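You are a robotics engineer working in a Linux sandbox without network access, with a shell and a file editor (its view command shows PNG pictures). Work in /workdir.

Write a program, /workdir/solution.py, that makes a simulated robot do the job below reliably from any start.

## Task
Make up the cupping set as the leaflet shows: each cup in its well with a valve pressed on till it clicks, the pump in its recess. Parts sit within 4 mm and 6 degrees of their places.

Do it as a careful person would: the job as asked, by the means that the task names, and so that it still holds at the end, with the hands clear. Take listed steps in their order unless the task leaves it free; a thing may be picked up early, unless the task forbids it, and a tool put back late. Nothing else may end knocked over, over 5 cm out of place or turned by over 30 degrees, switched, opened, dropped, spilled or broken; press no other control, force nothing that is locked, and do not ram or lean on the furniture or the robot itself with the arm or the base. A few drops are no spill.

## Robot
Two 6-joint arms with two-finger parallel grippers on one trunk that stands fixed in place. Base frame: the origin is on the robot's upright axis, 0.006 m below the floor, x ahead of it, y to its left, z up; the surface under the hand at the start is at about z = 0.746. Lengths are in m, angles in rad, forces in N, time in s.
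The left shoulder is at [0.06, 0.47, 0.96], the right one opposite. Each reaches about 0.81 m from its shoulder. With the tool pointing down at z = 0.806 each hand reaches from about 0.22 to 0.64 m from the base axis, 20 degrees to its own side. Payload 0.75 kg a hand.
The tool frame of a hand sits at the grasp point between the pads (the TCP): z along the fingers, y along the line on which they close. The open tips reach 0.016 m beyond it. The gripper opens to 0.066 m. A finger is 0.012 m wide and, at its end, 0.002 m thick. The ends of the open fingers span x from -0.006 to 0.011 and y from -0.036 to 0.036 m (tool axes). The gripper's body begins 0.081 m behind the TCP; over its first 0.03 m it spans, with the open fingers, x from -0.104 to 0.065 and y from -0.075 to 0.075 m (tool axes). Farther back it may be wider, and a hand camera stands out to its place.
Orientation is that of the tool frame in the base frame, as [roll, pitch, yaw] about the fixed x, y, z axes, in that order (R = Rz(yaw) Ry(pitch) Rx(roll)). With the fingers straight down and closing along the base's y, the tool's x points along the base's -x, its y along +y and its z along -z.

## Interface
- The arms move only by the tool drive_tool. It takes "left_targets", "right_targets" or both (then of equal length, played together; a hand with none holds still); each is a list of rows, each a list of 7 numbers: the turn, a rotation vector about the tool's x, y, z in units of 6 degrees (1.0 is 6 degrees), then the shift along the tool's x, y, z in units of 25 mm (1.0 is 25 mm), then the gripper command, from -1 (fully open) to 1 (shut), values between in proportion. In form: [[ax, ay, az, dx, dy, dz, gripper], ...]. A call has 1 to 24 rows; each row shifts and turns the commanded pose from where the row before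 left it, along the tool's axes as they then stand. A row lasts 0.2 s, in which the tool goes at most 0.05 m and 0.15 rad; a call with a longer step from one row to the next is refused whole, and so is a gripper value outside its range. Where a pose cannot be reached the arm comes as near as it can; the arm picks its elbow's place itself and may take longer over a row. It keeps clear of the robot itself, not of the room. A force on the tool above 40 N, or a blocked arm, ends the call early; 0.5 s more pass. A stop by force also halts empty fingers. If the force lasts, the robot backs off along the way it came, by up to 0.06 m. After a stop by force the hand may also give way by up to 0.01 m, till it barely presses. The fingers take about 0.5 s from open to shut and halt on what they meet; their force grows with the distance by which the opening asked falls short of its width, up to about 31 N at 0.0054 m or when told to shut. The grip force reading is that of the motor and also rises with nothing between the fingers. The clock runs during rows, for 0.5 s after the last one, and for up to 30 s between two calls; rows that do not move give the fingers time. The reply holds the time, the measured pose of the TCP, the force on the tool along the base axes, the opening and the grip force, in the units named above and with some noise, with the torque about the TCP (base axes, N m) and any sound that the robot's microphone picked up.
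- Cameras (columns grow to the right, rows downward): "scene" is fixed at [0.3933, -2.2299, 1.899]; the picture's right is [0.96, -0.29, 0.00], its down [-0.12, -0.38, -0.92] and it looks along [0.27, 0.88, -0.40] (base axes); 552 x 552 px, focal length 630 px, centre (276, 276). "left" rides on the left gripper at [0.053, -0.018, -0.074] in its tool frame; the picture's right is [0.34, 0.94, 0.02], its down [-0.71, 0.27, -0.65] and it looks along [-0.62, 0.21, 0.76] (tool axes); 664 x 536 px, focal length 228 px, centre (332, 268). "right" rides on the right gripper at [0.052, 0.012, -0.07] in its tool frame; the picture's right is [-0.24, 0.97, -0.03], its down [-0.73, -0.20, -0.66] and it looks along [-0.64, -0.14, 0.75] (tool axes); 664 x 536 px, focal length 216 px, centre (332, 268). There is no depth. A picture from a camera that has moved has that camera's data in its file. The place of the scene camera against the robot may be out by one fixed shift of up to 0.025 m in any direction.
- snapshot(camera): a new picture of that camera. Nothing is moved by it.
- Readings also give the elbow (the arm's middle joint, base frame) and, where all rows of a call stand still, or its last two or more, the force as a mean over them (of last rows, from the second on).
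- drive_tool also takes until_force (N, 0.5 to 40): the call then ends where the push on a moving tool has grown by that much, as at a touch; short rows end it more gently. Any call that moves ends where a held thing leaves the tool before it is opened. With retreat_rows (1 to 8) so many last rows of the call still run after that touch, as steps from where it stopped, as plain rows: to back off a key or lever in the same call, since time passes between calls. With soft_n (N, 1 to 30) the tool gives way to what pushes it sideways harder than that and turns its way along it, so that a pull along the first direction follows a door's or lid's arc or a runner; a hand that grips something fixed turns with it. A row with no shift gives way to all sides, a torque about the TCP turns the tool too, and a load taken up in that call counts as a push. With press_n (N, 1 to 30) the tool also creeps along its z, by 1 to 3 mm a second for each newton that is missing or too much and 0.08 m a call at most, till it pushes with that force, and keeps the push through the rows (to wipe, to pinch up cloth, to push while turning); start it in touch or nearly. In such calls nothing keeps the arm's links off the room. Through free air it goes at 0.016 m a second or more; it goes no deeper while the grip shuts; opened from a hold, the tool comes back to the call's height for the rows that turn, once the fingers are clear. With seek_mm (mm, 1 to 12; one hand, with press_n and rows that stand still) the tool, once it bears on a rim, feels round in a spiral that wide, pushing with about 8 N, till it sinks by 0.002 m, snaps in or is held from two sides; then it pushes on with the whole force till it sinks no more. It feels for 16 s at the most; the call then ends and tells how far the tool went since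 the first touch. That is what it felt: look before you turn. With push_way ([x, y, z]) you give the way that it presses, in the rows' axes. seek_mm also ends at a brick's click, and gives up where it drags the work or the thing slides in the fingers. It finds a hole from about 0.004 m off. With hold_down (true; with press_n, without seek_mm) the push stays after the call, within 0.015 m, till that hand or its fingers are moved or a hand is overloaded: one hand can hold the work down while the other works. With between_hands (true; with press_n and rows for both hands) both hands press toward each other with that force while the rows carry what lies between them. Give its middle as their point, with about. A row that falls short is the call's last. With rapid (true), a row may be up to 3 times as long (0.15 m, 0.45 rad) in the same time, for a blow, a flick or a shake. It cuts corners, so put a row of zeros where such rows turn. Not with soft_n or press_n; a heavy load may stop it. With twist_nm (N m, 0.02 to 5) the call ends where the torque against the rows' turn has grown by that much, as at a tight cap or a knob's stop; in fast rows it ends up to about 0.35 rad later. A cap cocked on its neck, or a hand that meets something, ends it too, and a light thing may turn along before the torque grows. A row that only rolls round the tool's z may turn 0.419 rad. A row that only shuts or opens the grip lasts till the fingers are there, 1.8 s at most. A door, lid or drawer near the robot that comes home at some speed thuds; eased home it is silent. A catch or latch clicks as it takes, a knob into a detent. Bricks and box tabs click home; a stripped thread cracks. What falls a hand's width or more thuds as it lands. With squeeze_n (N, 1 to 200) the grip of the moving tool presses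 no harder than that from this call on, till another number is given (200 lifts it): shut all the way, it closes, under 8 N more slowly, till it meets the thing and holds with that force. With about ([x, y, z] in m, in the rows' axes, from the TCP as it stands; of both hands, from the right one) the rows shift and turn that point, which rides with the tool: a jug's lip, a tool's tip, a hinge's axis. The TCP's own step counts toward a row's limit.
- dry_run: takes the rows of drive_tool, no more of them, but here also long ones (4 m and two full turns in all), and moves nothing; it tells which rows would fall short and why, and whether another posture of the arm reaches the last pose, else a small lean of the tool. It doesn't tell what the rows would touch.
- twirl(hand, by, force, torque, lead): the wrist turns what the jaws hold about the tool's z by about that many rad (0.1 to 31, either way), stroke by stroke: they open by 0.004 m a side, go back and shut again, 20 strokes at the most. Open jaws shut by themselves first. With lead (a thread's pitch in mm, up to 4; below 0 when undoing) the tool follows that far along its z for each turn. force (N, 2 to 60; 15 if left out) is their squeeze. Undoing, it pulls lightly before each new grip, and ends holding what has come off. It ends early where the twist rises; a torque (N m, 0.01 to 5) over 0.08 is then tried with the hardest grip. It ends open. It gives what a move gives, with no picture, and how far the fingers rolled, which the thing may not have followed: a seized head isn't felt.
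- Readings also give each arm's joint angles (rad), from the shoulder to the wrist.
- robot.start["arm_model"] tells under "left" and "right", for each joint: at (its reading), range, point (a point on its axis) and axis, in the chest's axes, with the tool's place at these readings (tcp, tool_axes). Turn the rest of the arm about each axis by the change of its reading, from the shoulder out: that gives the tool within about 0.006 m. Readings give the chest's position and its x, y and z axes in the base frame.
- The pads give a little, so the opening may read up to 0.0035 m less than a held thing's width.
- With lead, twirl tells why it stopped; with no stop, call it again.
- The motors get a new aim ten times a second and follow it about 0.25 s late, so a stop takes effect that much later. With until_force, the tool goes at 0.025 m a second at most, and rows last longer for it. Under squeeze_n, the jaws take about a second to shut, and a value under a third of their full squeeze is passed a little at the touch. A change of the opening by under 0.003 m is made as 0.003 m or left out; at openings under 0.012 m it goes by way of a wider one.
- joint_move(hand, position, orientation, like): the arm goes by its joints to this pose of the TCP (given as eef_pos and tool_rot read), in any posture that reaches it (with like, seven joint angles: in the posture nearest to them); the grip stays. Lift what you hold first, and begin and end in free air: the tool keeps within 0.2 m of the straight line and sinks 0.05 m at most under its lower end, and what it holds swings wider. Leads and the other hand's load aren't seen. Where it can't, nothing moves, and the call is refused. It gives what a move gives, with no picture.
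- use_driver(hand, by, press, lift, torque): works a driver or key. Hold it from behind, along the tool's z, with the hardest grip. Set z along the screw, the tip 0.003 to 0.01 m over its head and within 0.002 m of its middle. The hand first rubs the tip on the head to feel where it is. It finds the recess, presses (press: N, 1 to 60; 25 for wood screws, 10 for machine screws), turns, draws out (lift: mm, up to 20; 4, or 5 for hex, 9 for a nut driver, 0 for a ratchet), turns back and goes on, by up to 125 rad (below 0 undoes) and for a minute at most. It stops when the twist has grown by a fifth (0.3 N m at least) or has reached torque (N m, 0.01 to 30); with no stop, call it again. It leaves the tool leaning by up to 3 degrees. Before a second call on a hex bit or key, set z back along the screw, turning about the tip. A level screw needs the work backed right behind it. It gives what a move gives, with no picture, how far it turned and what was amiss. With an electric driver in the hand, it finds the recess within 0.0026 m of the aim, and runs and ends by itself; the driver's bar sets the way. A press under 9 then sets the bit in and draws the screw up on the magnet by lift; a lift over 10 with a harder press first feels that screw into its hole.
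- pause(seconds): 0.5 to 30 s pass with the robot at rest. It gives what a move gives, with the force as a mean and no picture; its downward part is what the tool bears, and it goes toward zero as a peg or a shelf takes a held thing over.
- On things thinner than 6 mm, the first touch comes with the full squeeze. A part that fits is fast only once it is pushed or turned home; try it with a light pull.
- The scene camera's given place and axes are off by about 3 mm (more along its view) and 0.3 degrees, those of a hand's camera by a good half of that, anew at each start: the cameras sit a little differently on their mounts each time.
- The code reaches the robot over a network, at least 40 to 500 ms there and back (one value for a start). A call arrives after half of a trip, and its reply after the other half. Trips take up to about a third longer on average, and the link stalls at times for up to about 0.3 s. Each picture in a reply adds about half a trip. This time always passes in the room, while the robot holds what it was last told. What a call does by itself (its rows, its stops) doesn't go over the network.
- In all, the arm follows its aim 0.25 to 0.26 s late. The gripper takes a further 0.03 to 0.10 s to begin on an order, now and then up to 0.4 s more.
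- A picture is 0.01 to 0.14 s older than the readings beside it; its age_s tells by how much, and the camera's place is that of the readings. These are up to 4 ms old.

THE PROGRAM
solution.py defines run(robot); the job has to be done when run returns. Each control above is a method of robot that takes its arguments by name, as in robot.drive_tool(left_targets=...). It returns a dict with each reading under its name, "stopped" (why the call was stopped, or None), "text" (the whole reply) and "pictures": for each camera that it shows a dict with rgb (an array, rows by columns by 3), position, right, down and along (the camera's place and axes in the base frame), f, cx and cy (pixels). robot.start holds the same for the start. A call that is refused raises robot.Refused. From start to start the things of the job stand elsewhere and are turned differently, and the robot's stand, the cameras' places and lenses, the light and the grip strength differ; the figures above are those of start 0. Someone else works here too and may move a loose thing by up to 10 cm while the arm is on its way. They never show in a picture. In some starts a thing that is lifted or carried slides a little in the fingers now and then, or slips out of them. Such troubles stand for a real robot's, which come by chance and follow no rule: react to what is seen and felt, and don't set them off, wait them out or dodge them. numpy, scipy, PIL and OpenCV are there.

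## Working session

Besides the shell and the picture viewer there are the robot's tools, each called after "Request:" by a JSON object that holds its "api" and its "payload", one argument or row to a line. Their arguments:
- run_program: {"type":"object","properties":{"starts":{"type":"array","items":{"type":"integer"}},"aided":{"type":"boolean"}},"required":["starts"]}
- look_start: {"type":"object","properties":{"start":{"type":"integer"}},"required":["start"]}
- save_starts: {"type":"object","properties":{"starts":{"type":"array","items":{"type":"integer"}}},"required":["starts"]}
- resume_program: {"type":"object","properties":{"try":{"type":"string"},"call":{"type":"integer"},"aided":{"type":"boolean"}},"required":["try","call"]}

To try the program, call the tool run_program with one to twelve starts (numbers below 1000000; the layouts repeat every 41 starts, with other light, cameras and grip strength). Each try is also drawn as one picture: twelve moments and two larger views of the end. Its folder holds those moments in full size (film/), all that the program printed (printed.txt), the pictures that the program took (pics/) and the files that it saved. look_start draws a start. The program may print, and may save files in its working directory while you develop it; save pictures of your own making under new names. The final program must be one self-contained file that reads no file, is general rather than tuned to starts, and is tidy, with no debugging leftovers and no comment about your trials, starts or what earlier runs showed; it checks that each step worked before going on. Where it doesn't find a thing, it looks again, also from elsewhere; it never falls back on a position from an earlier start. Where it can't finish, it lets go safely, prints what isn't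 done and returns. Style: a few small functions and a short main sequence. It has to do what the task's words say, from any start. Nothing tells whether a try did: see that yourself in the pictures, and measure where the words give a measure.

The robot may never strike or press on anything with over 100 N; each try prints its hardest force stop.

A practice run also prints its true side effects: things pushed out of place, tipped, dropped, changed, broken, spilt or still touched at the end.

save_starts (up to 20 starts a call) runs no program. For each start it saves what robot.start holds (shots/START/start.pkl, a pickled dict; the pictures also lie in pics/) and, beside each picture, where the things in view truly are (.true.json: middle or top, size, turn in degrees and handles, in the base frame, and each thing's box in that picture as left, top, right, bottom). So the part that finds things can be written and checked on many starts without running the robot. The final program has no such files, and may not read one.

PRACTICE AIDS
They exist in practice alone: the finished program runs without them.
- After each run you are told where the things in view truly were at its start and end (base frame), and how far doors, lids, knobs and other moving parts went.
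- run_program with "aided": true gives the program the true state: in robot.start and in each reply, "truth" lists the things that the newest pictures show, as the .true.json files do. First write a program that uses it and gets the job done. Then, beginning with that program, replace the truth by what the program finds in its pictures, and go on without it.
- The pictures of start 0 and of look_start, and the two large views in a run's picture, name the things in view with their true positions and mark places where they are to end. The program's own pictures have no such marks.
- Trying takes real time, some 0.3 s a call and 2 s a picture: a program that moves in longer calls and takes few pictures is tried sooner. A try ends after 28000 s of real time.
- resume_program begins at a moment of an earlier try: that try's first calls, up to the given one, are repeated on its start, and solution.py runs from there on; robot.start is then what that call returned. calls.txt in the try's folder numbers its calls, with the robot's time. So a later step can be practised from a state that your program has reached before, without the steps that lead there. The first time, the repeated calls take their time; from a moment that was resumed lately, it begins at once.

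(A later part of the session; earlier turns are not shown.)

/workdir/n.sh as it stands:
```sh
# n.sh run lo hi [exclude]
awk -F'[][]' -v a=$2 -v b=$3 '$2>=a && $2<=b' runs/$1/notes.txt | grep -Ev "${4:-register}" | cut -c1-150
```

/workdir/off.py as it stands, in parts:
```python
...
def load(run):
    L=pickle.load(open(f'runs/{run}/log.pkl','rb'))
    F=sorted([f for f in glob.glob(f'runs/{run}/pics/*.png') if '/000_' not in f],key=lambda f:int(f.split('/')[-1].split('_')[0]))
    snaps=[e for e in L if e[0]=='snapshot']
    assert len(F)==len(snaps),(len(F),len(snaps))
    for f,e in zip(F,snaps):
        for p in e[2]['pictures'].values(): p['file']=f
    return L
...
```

```bash
cd /workdir; cat > t17.py <<'E'
import pickle,sys,numpy as np
for run in sys.argv[1:]:
    L=pickle.load(open(f'runs/{run}/log.pkl','rb'));last=L[0][2];ok=[];no=[]
    for i,(n,kw,r) in enumerate(L):
        if n=='joint_move':
            h=kw['hand'];q=last[h+'_joint angles']
            if q[5]*kw['like'][5]<0: (no if isinstance(r,str) else ok).append((i,h[0],round(q[5],2),round(kw['like'][5],2),round(last[h+'_eef_pos'][2],2),round(kw['position'][2],2),last[h+'_opening']))
        if isinstance(r,dict) and n!='snapshot': last=r
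    print(run,len(ok),len(no));print(' ok',ok[:6]);print(' no',no[:6])
    print(' stops',[(i,r['stopped'][:70]) for i,(n,kw,r) in enumerate(L) if isinstance(r,dict) and r.get('stopped')][:8])
    print(' heard',[(i,r['heard']) for i,(n,kw,r) in enumerate(L) if isinstance(r,dict) and r.get('heard')])
E
python3 t17.py 014_start13 014_start0 014_start10 014_start21; bash n.sh 014_start0 48 85
```

```text
014_start13 2 18
 ok [(465, 'r', 1.21, -0.47, 0.87, 0.98, 0.0159), (494, 'r', -0.42, 1.43, 0.87, 1.07, 0.066)]
 no [(271, 'r', 1.6, -0.4, 0.9, 1.01, 0.0159), (293, 'r', 1.42, -0.4, 0.86, 0.95, 0.0159), (366, 'r', 1.25, -0.31, 0.87, 0.99, 0.0159), (528, 'l', 1.69, -0.5, 0.89, 0.99, 0.0156), (606, 'l', 1.68, -0.51, 0.85, 0.94, 0.0159), (707, 'l', 1.17, -0.62, 0.91, 0.98, 0.0159)]
 stops [(410, 'stopped in row 7 (right hand): the held thing left the tool; the comma'), (775, 'stopped in row 8 (left hand): the held thing left the tool; the comman')]
 heard [(486, 'snap')]
014_start0 18 56
 ok [(72, 'l', 0.66, -0.3, 0.85, 0.82, 0.0655), (142, 'l', -0.26, 1.81, 1.02, 0.81, 0.0297), (375, 'l', 1.4, -0.55, 0.96, 0.85, 0.0473), (384, 'l', -0.44, 0.78, 0.87, 0.93, 0.0661), (436, 'r', 1.45, -0.28, 1.06, 0.9, 0.0658), (464, 'r', -0.27, 0.65, 0.89, 0.85, 0.0658)]
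 no [(82, 'l', -0.29, 1.79, 0.89, 0.88, 0.0297), (87, 'l', -0.29, 1.81, 0.93, 0.84, 0.0297), (92, 'l', -0.28, 1.81, 0.97, 0.84, 0.0297), (97, 'l', -0.29, 1.81, 1.01, 0.84, 0.0297), (102, 'l', -0.29, 1.81, 1.04, 0.84, 0.0297), (106, 'l', -0.29, 1.81, 1.04, 0.81, 0.0297)]
 stops [(546, 'stopped in row 14 (left hand): the held thing left the tool; the comma'), (1397, 'stopped in row 7 (right hand): the force on the tool passed its limit '), (1402, 'stopped in row 6 (right hand): the force on the tool passed its limit '), (1407, 'stopped in row 6 (right hand): the force on the tool passed its limit '), (1410, 'stopped in row 6 (right hand): the held thing left the tool; the comma')]
 heard [(455, 'snap'), (757, 'snap'), (808, 'snap'), (1244, 'snap'), (1411, 'thud, thud, thud, thud')]
014_start10 8 7
 ok [(61, 'l', 0.74, -0.29, 0.91, 0.88, 0.0661), (81, 'l', -0.3, 0.72, 0.87, 0.93, 0.0661), (89, 'l', 0.68, -0.33, 0.9, 0.86, 0.0661), (100, 'l', -0.32, 0.44, 0.86, 0.89, 0.047), (337, 'r', 0.63, -0.19, 0.84, 0.81, 0.0655), (346, 'r', -0.19, 0.57, 0.85, 0.91, 0.0157)]
 no [(71, 'l', -0.28, 0.44, 0.87, 0.88, 0.047), (413, 'l', 1.38, -0.36, 0.85, 0.94, 0.016), (461, 'l', 1.42, -0.36, 0.84, 0.94, 0.0157), (502, 'r', 1.33, -0.42, 0.83, 0.9, 0.016), (585, 'r', 1.22, -0.42, 0.86, 0.96, 0.016), (607, 'r', 1.22, -0.51, 0.86, 0.95, 0.016)]
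 stops []
 heard [(365, 'snap'), (467, 'thud, thud')]
014_start21 6 111
 ok [(707, 'l', 1.44, -0.4, 1.07, 0.79, 0.0157), (714, 'l', -0.36, 0.71, 0.79, 0.84, 0.0658), (1352, 'l', 1.0, -0.82, 0.83, 0.92, 0.0157), (1497, 'l', -0.34, 1.63, 0.96, 0.79, 0.0157), (2410, 'l', 1.29, -0.64, 0.9, 1.02, 0.0157), (2439, 'l', -0.6, 0.99, 1.01, 1.07, 0.0658)]
 no [(270, 'l', 1.51, -0.64, 0.83, 0.92, 0.0157), (321, 'l', 1.39, -0.42, 0.85, 0.95, 0.0157), (364, 'l', 1.62, -0.5, 0.86, 0.95, 0.0157), (411, 'l', 0.89, -0.95, 0.87, 0.95, 0.0161), (438, 'l', 0.69, -0.39, 0.86, 0.85, 0.0157), (443, 'l', 0.69, -0.4, 0.91, 0.85, 0.0157)]
 stops []
 heard [(371, 'thud, thud'), (1032, 'snap'), (2252, 'snap'), (2428, 'snap')]
[51] refine slim cup 0.88 0.87 [ 0.3 0.4 -0.1] [-1.0, 0.03, -0.03] | true [1, -1, 0] T91
[51] PLAN the slim cup 2.08 left relay 0.032 tilts [-6, -8] [329.7 451.4 766.1] [340.5 59.2 766.3]
[53] refine slim cup 0.88 0.89 [-0.1 -0. -0.2] [-1.0, 0.03, -0.03] | true [0, -1, 0] T91
[55] at pick [-0. 0.1 -0.3] [0.7 0.3 2. ]
[56] shut 0.0297 0.032 12.4
[61] held [(0.81)] 0.81 0.84 [-0.2 0.6 -0.7] [ 0.3 0.1 -3.1] | true [1, -1, -2] T90
[63] set down [-1. 0.8 -1.7] [-1.8 2.4 0.9]
[70] refine slim cup 0.87 0.88 [-1.1 -2.1 -0.3] [-0.51, 0.86, -0.0] | true [1, -3, -2] T91
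[70] PLAN the slim cup 1.63 left relay 0.032 tilts [48, -42] [335.1 63.2 765.5] [342.6 174.1 776.9]
[73] refine slim cup 0.85 0.8 [0.1 0.2 0.4] [-0.51, 0.86, -0.0] | true [1, -2, -2] T91
[77] at pick [-0.1 -0.1 -0.1] [-1.6 2.9 1.9]
[78] shut 0.0297 0.032 12.2
[82] SETBACK it found no way there; nothing moved
```

View /workdir/runs/014_start21/film.png

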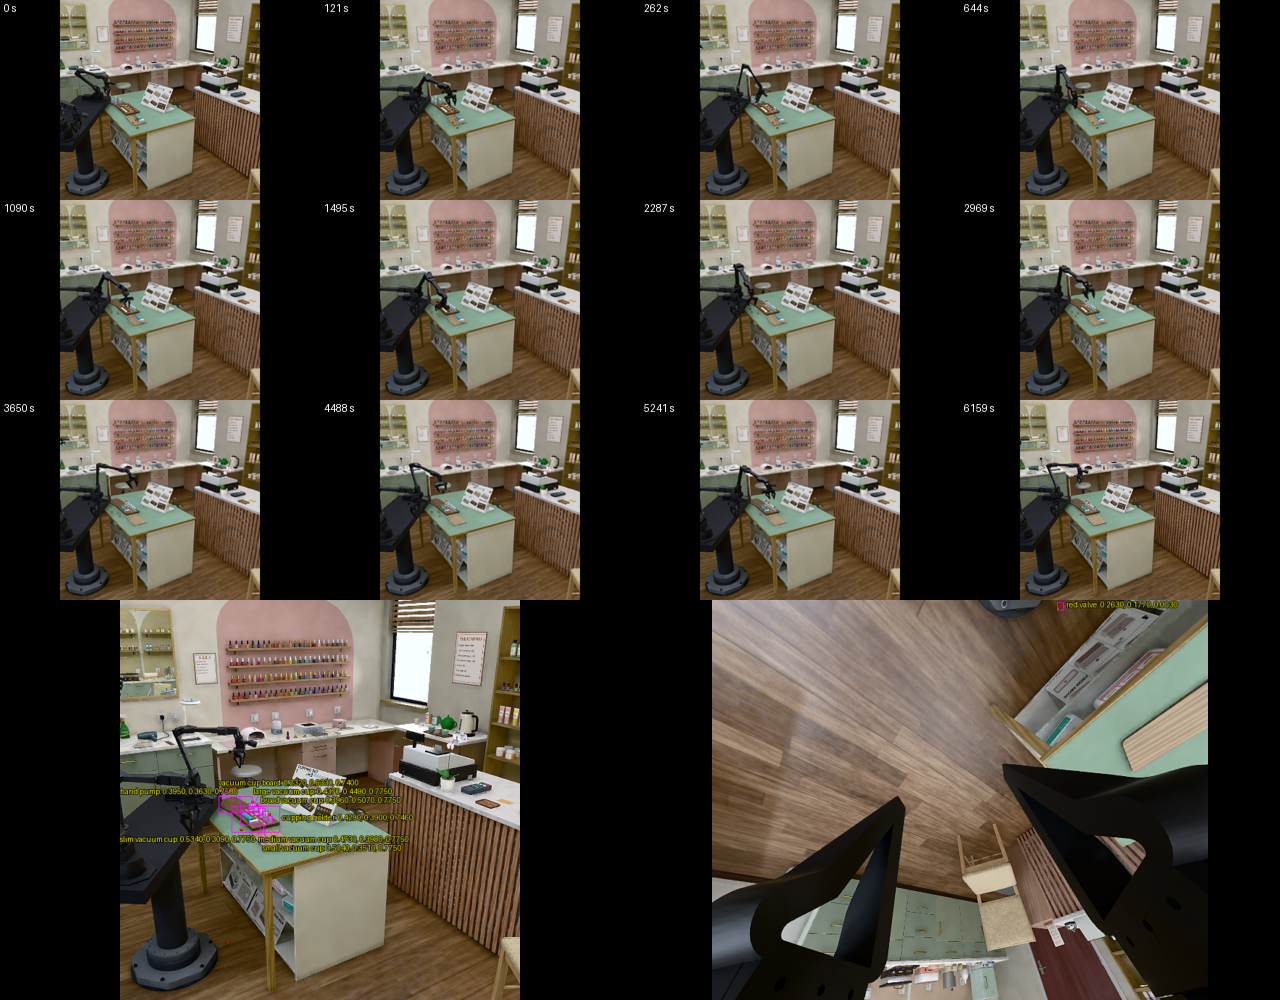

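```bash
cd /workdir && ls && wc -l src/*.py && cat src/10_geometry.py src/20_arm.py
```

```text
a1.py
a10.py
a11.py
a2.py
a3.py
a4.py
a5.py
a6.py
a7.py
a8.py
a9.py
build.py
c.py
cal.pkl
close0.pkl
dev.py
e_.py
ed.py
lay.py
mock.sh
mont.py
n.sh
off.py
pics
rp.py
runs
s.sh
shots
solution.py
src
start0
t1.py
t10.py
t11.py
t12.py
t13.py
t14.py
t15.py
t16.py
t17.py
t2.py
t3.py
t4.py
t5.py
t6.py
t7.py
t8.py
t9.py
x1.py
xlib.py
zoom.py
  101 src/10_geometry.py
  206 src/20_arm.py
  266 src/30_vision.py
  216 src/40_parts.py
  121 src/50_bench.py
   88 src/60_plan.py
  137 src/70_find.py
  280 src/80_job.py
 1415 total
"""Make up the cupping set: the cups into their wells, a valve pressed onto each, the pump into its recess.

Both hand cameras first look at the holder from several sides, which locates it and calibrates the arms' joints.
The parts are found by fitting their outlines to the pictures. Each is then carried to its place, by way of a
free spot where one grip cannot do it, and is measured again in the fingers and once it has been let go.
"""
import collections
import contextlib
import itertools
import operator

import cv2
import numpy as np
from scipy import ndimage
from scipy.spatial import ConvexHull, KDTree
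from scipy.spatial.transform import Rotation

UP = np.array([0., 0., 1.])
inverse = np.linalg.inv
first = operator.itemgetter(0)


class Setback(Exception):
    """A step did not work out; the part has to be looked for and tried again."""


# ---------------------------------------------------------------- geometry

def shift(x=0., y=0., z=0.):
    offset = np.stack(np.broadcast_arrays(x, y, z), -1)
    pose = np.tile(np.eye(4), offset.shape[:-1] + (1, 1))
    pose[..., :3, 3] = offset
    return pose


def turn(axis, angle):
    i, j = {'x': (1, 2), 'y': (2, 0), 'z': (0, 1)}[axis]
    pose = np.tile(np.eye(4), np.shape(angle) + (1, 1))
    pose[..., i, i] = pose[..., j, j] = np.cos(angle)
    pose[..., j, i], pose[..., i, j] = np.sin(angle), -np.sin(angle)
    return pose


def frame(position, rotation):
    pose = shift(*position)
    pose[:3, :3] = rotation
    return pose


def nudge(six):
    """The pose for a shift and a rotation vector."""
    return frame(six[:3], cv2.Rodrigues(np.array(six[3:], float))[0])


def difference(start, end):
    """The shift and rotation vector that lead from one pose to another, in the first one's axes."""
    step = inverse(start) @ end
    return np.r_[step[:3, 3], Rotation.from_matrix(step[:3, :3]).as_rotvec()]


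def carry(pose, points):
    """Points moved by a pose, or by each of a stack of poses."""
    offset = pose[:3, 3] if pose.ndim == 2 else pose[..., None, :3, 3]
    return np.asarray(points) @ np.swapaxes(pose[..., :3, :3], -1, -2) + offset


def length(vectors):
    return np.sqrt(np.square(vectors).sum(-1))


def unit(vectors):
    return vectors / np.maximum(length(vectors), 1e-12)[..., None]


def angle_between(a, b):
    return np.arccos(np.clip((unit(a) * unit(b)).sum(-1), -1, 1))


def grid(*axes):
    return np.stack(np.meshgrid(*axes, indexing='ij'), -1).reshape(-1, len(axes))


def slope(function, at):
    """A function's value and its Jacobian."""
    value = function(at)
    return value, np.array([function(at + step) - value for step in np.eye(len(at)) * 1e-6]).T / 1e-6


def robust_fit(misfit, guess, spread, noise, rounds=3):
    """Least squares that discounts outliers; each unknown is expected within its spread of zero."""
    for _ in range(rounds):
        errors, jacobian = slope(misfit, guess)
        step = np.zeros(len(guess))
        for _ in range(4):
            weighted = jacobian.T / (noise ** 2 + (errors + jacobian @ step) ** 2)
            step = -np.linalg.solve(weighted @ jacobian + np.diag(spread ** -2.),
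                                    weighted @ errors + guess / spread ** 2)
        guess = guess + step
    return guess


# ---------------------------------------------------------------- the arms

ELBOW_SET, UPPER_ARM, FOREARM, HAND = 0.0596, 0.3, 0.3, 0.1998
FULL_OPENING = 0.066
JOINTS = [0, 1, 3, 4, 5, 6]
PARKED = np.array([0, -0.3, 1.9, 0, 1.45, 0])
JITTER = np.array([1.3, 1.5, 2.2, 6, 4, 6]) / 1000      # how far each joint scatters about its aim
STIFFNESS = np.array([400, 420, 420, 100, 135, 50.])    # N m per rad
# Friction leaves a joint about this far from its command after it has turned down (first row) or up its range.
LAG = np.array([[3, 45, 13, 3, 5, 3], [-3, 5, -2, -3, -3, -3]]) / 1000


class Arm:
    """One arm, steered by its true joint angles: the readings plus the calibrated error."""

    def __init__(self, robot, side):
        model = robot.start['arm_model'][side]
        self.robot, self.side, self.reply = robot, side, robot.start
        self.base = shift(*np.round(np.add(robot.start['chest position'], model['point'][1]), 3))
        self.sign = np.array([-1, 1, 1, -1, 1, -1] if side == 'left' else [1] * 6)
        self.low, self.high = np.array(model['range'])[JOINTS].T
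        self.given_mount = inverse(self.given_pose()) @ camera_pose(robot.start['pictures'][side])
        self.error, self.mount = np.zeros(6), self.given_mount
        self.command, self.opening = self.reading(), FULL_OPENING
        self.lag, self.heard = LAG.copy(), ''
        self.part, self.hold, self.span = None, None, 0.    # what it holds, its pose in the tool, and the opening on it

    def sensed(self, name):
        return np.array(self.reply[f'{self.side}_{name}'])

    def clicked(self):
        return 'snap' in self.heard or 'click' in self.heard

    def reading(self):
        return self.sign * self.sensed('joint angles')[JOINTS]

    def given_pose(self):
        return frame(self.sensed('eef_pos'), Rotation.from_euler('xyz', self.sensed('tool_rot')).as_matrix())

    def joints(self):
        """The true joint angles, sharpened by the tool's pose, which is read more finely."""
        rough = self.reading()
        return self.solve(self.given_pose(), rough, rounds=1) + self.error

    def pose(self):
        return self.forward(self.joints())

    def elbow(self, q):
        return self.base @ turn('z', q[..., 0]) @ turn('y', q[..., 1]) @ shift(ELBOW_SET, 0, UPPER_ARM)

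    def forward(self, q):
        return (self.elbow(q) @ turn('y', q[..., 2]) @ shift(z=FOREARM) @ turn('z', q[..., 3])
                @ turn('y', q[..., 4]) @ turn('z', q[..., 5]) @ shift(z=HAND))

    def body(self, q):
        """Points all over the hand and the part in it."""
        load = [carry(self.hold, self.part.kind.skin)] if self.part else []
        return carry(self.forward(q), np.vstack([hand_points(max(self.opening, self.sensed('opening')))] + load))

    def postures(self, poses):
        """Joint angles for many tool poses, and how awkward each is (infinite if out of reach)."""
        wrist = (inverse(self.base) @ poses @ shift(z=-HAND))[..., :3, 3]
        reach, upper = length(wrist), np.hypot(ELBOW_SET, UPPER_ARM)
        bend = np.arccos(np.clip((reach ** 2 - upper ** 2 - FOREARM ** 2) / (2 * upper * FOREARM), -1, 1))
        crook = np.arctan2(ELBOW_SET, UPPER_ARM)
        swing = np.arctan2(wrist[..., 1], wrist[..., 0])
        lean = (np.arccos(wrist[..., 2] / reach) - crook
                - np.arctan2(FOREARM * np.sin(bend), upper + FOREARM * np.cos(bend)))
        rest = turn('y', -lean - bend - crook) @ turn('z', -swing) @ poses
        twist = np.arctan(rest[..., 1, 2] / (rest[..., 0, 2] + 1e-12))
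        rest = turn('z', -twist) @ rest
        pitch, roll = np.arctan2(rest[..., 0, 2], rest[..., 2, 2]), np.arctan2(rest[..., 1, 0], rest[..., 1, 1])
        q = np.stack([swing, lean, bend + crook, twist, pitch, roll], -1)
        spare = np.minimum(q - self.error - self.low, self.high - q + self.error).min(-1)
        kink = abs(pitch - self.error[4])    # a straight wrist makes the readings untrue
        margins = np.maximum(0, np.stack([0.6 - bend, bend - 2.2, 0.15 - spare, 0.4 - kink], -1))
        cost = twist ** 2 + 0.04 * roll ** 2 + margins @ [3, 3, 3, 6]
        return q, np.where((spare > 0.02) & (bend > 0.2) & (bend < 2.5) & (kink > 0.2), cost, np.inf)

    def posture(self, pose):
        return self.postures(pose)[0]

    def solve(self, goal, q=None, hold=np.eye(4), any_spin=False, rounds=12):
        """The nearest joint angles that bring a frame held in the tool to the goal."""
        q = self.joints() if q is None else q
        weights = np.array([1, 1, 1, 0.1, 0.1, 0 if any_spin else 0.1])
        damping = np.diag([1, 1, 1, 400 if any_spin else 10, 1, 1]) * 1e-5
        for _ in range(rounds):
            error, jacobian = slope(lambda at: weights * difference(goal, self.forward(at) @ hold), q)
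            step = np.linalg.solve(jacobian.T @ jacobian + damping, jacobian.T @ error)
            q = q - step / max(1, abs(step).max() / 0.15)
        return q

    def rows(self, start, end, stride, ease=()):
        """Rows for drive_tool that lead from one joint command to another; ease splits the last of them."""
        for count in itertools.count(1 + int(abs(end - start).max() / 0.15)):
            shares = np.r_[np.arange(count), count - np.array(ease), count] / count
            poses = self.forward(start + shares[:, None] * (end - start))
            steps = np.array([difference(a, b) for a, b in zip(poses, poses[1:])])
            if length(steps[:, :3]).max() < stride and length(steps[:, 3:]).max() < 0.14:
                return np.c_[steps[:, 3:] / np.radians(6), steps[:, :3] / 0.025].tolist()

    def call(self, control, **arguments):
        try:
            self.reply = control(**arguments)
        except self.robot.Refused as refusal:
            raise Setback(str(refusal)) from None
        self.heard += self.reply.get('heard') or ''
        if self.reply['stopped']:
            self.command = self.reading()
            raise Setback(self.reply['stopped'])

    def drive(self, rows, **options):
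        grip = float(np.clip(1 - 2 * self.opening / FULL_OPENING, -1, 1))
        for at in range(0, len(rows), 24):
            targets = [row + [grip] for row in rows[at:at + 24]]
            self.call(self.robot.drive_tool, **{f'{self.side}_targets': targets}, **options)

    def move(self, goal, stride=0.035, free=True):
        """Go to joint angles, each joint commanded beyond its aim by what its friction holds it back.

        A move through free air also teaches how much that is.
        """
        here = self.joints()
        moving, rising = abs(goal - here) > 0.5 * JITTER, (goal > here).astype(int)
        lead = -self.error - self.lag[rising, range(6)]
        taut, end = (np.clip(np.where(moving, q + lead, self.command), self.low + 0.003, self.high - 0.003)
                     for q in (here, goal))
        tighten = self.rows(self.command, taut, 0.045)
        if taut[4] * end[4] > 0:
            self.drive(tighten + self.rows(taut, end, stride, (0.45, 0.15)) + [[0] * 6])
        else:    # rows may stall where the wrist is straight
            self.drive(tighten)
            self.jump(end)
        self.command, surprise = end, free * moving * (self.joints() - goal)
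        if abs(goal[4]) < 0.5:
            surprise[[3, 5]] = (surprise[3] + surprise[5]) / 2
        if abs(surprise).max() > 0.08:
            raise Setback(f'the {self.side} arm fell short of its aim')
        self.lag[rising, range(6)] += 0.9 * surprise - 0.65 * np.clip(surprise, -1.5 * JITTER, 1.5 * JITTER)
        self.lag = np.clip(self.lag, LAG - 0.03, LAG + 0.03)

    def place(self, goal, hold=np.eye(4), any_spin=False, tries=2, stride=0.01, free=True):
        """Bring a frame held in the tool to the goal, correcting by the readings; gives what it is still off."""
        for _ in range(tries):
            self.move(self.solve(goal, hold=hold, any_spin=any_spin), stride=stride, free=free)
            off = (self.pose() @ hold - goal)[:3, 3]
            if length(off * [1, 1, 0.5]) < 0.0012:
                break
        return off

    def lift(self, height):
        self.move(self.solve(shift(z=height) @ self.pose()), stride=0.015)

    def push(self, force):
        """Add to the push of the tool (N, base axes) by loading each joint with its share."""
        _, jacobian = slope(lambda q: carry(self.forward(q), FINGERTIP - 0.005 * UP), self.joints())
        start, self.command = self.command, self.command + jacobian.T @ force / STIFFNESS
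        self.drive(self.rows(start, self.command, 0.01))

    def open_to(self, opening, **options):
        self.opening = opening
        self.drive([[0] * 6] * 3, **options)

    def jump(self, q):
        """Go to joint readings by an absolute move, after which the commanded pose is known."""
        pose = self.forward(q)
        self.call(self.robot.joint_move, hand=self.side, position=pose[:3, 3].tolist(),
                  orientation=Rotation.from_matrix(pose[:3, :3]).as_euler('xyz').tolist(),
                  like=np.insert(self.sign * q, 2, 0).tolist())
        self.command = q

    def look(self):
        return View(self, self.robot.snapshot(camera=self.side)['pictures'][self.side])


# A finger's cross-sections in the tool frame: z, least and greatest x, inner and outer y beyond half the opening.
FINGER = np.array([[15.5, -1, 8.5, 0, 2], [7, -4, 11, 0.5, 4], [-40, -21, 25, 4, 16], [-52, -26, 32, 5, 21],
                   [-66, -26, 32, 5, 25]]) / 1000
FINGERTIP = np.array([0.0037, 0, 0.0155])


def finger_points(opening, heights):
    """The corners of both fingers at these heights, as [finger, height, corner]."""
    least, most, inner, outer = (np.interp(heights, FINGER[::-1, 0], column) for column in FINGER[::-1, 1:].T)
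    return np.array([[[x, side * (opening / 2 + y), heights] for x in (least, most) for y in (inner, outer)]
                     for side in (-1, 1)]).transpose(0, 3, 1, 2)


def box_points(low, high, step=0.018):
    points = grid(*(np.linspace(a, b, int((b - a) / step) + 2) for a, b in zip(low, high)))
    return points[((points == low) | (points == high)).any(1)]


HAND_BODY = np.vstack([box_points((-0.033, -0.075, -0.11), (0.033, 0.075, -0.075)),       # rail
                       box_points((-0.045, -0.04, -0.2), (0.045, 0.04, -0.12), 0.04),     # motor
                       box_points((-0.105, -0.026, -0.13), (-0.045, 0.026, -0.081)),      # bracket
                       box_points((0.04, -0.033, -0.11), (0.068, 0.033, -0.068))])        # camera


def hand_points(opening):
    heights = np.array([15.5, 10, 4, -4, -14, -26, -40, -52, -66]) / 1000
    corners = finger_points(opening, heights)
    return np.vstack([corners.reshape(-1, 3), corners[:, :, 1::2].mean(2).reshape(-1, 3), HAND_BODY])
```

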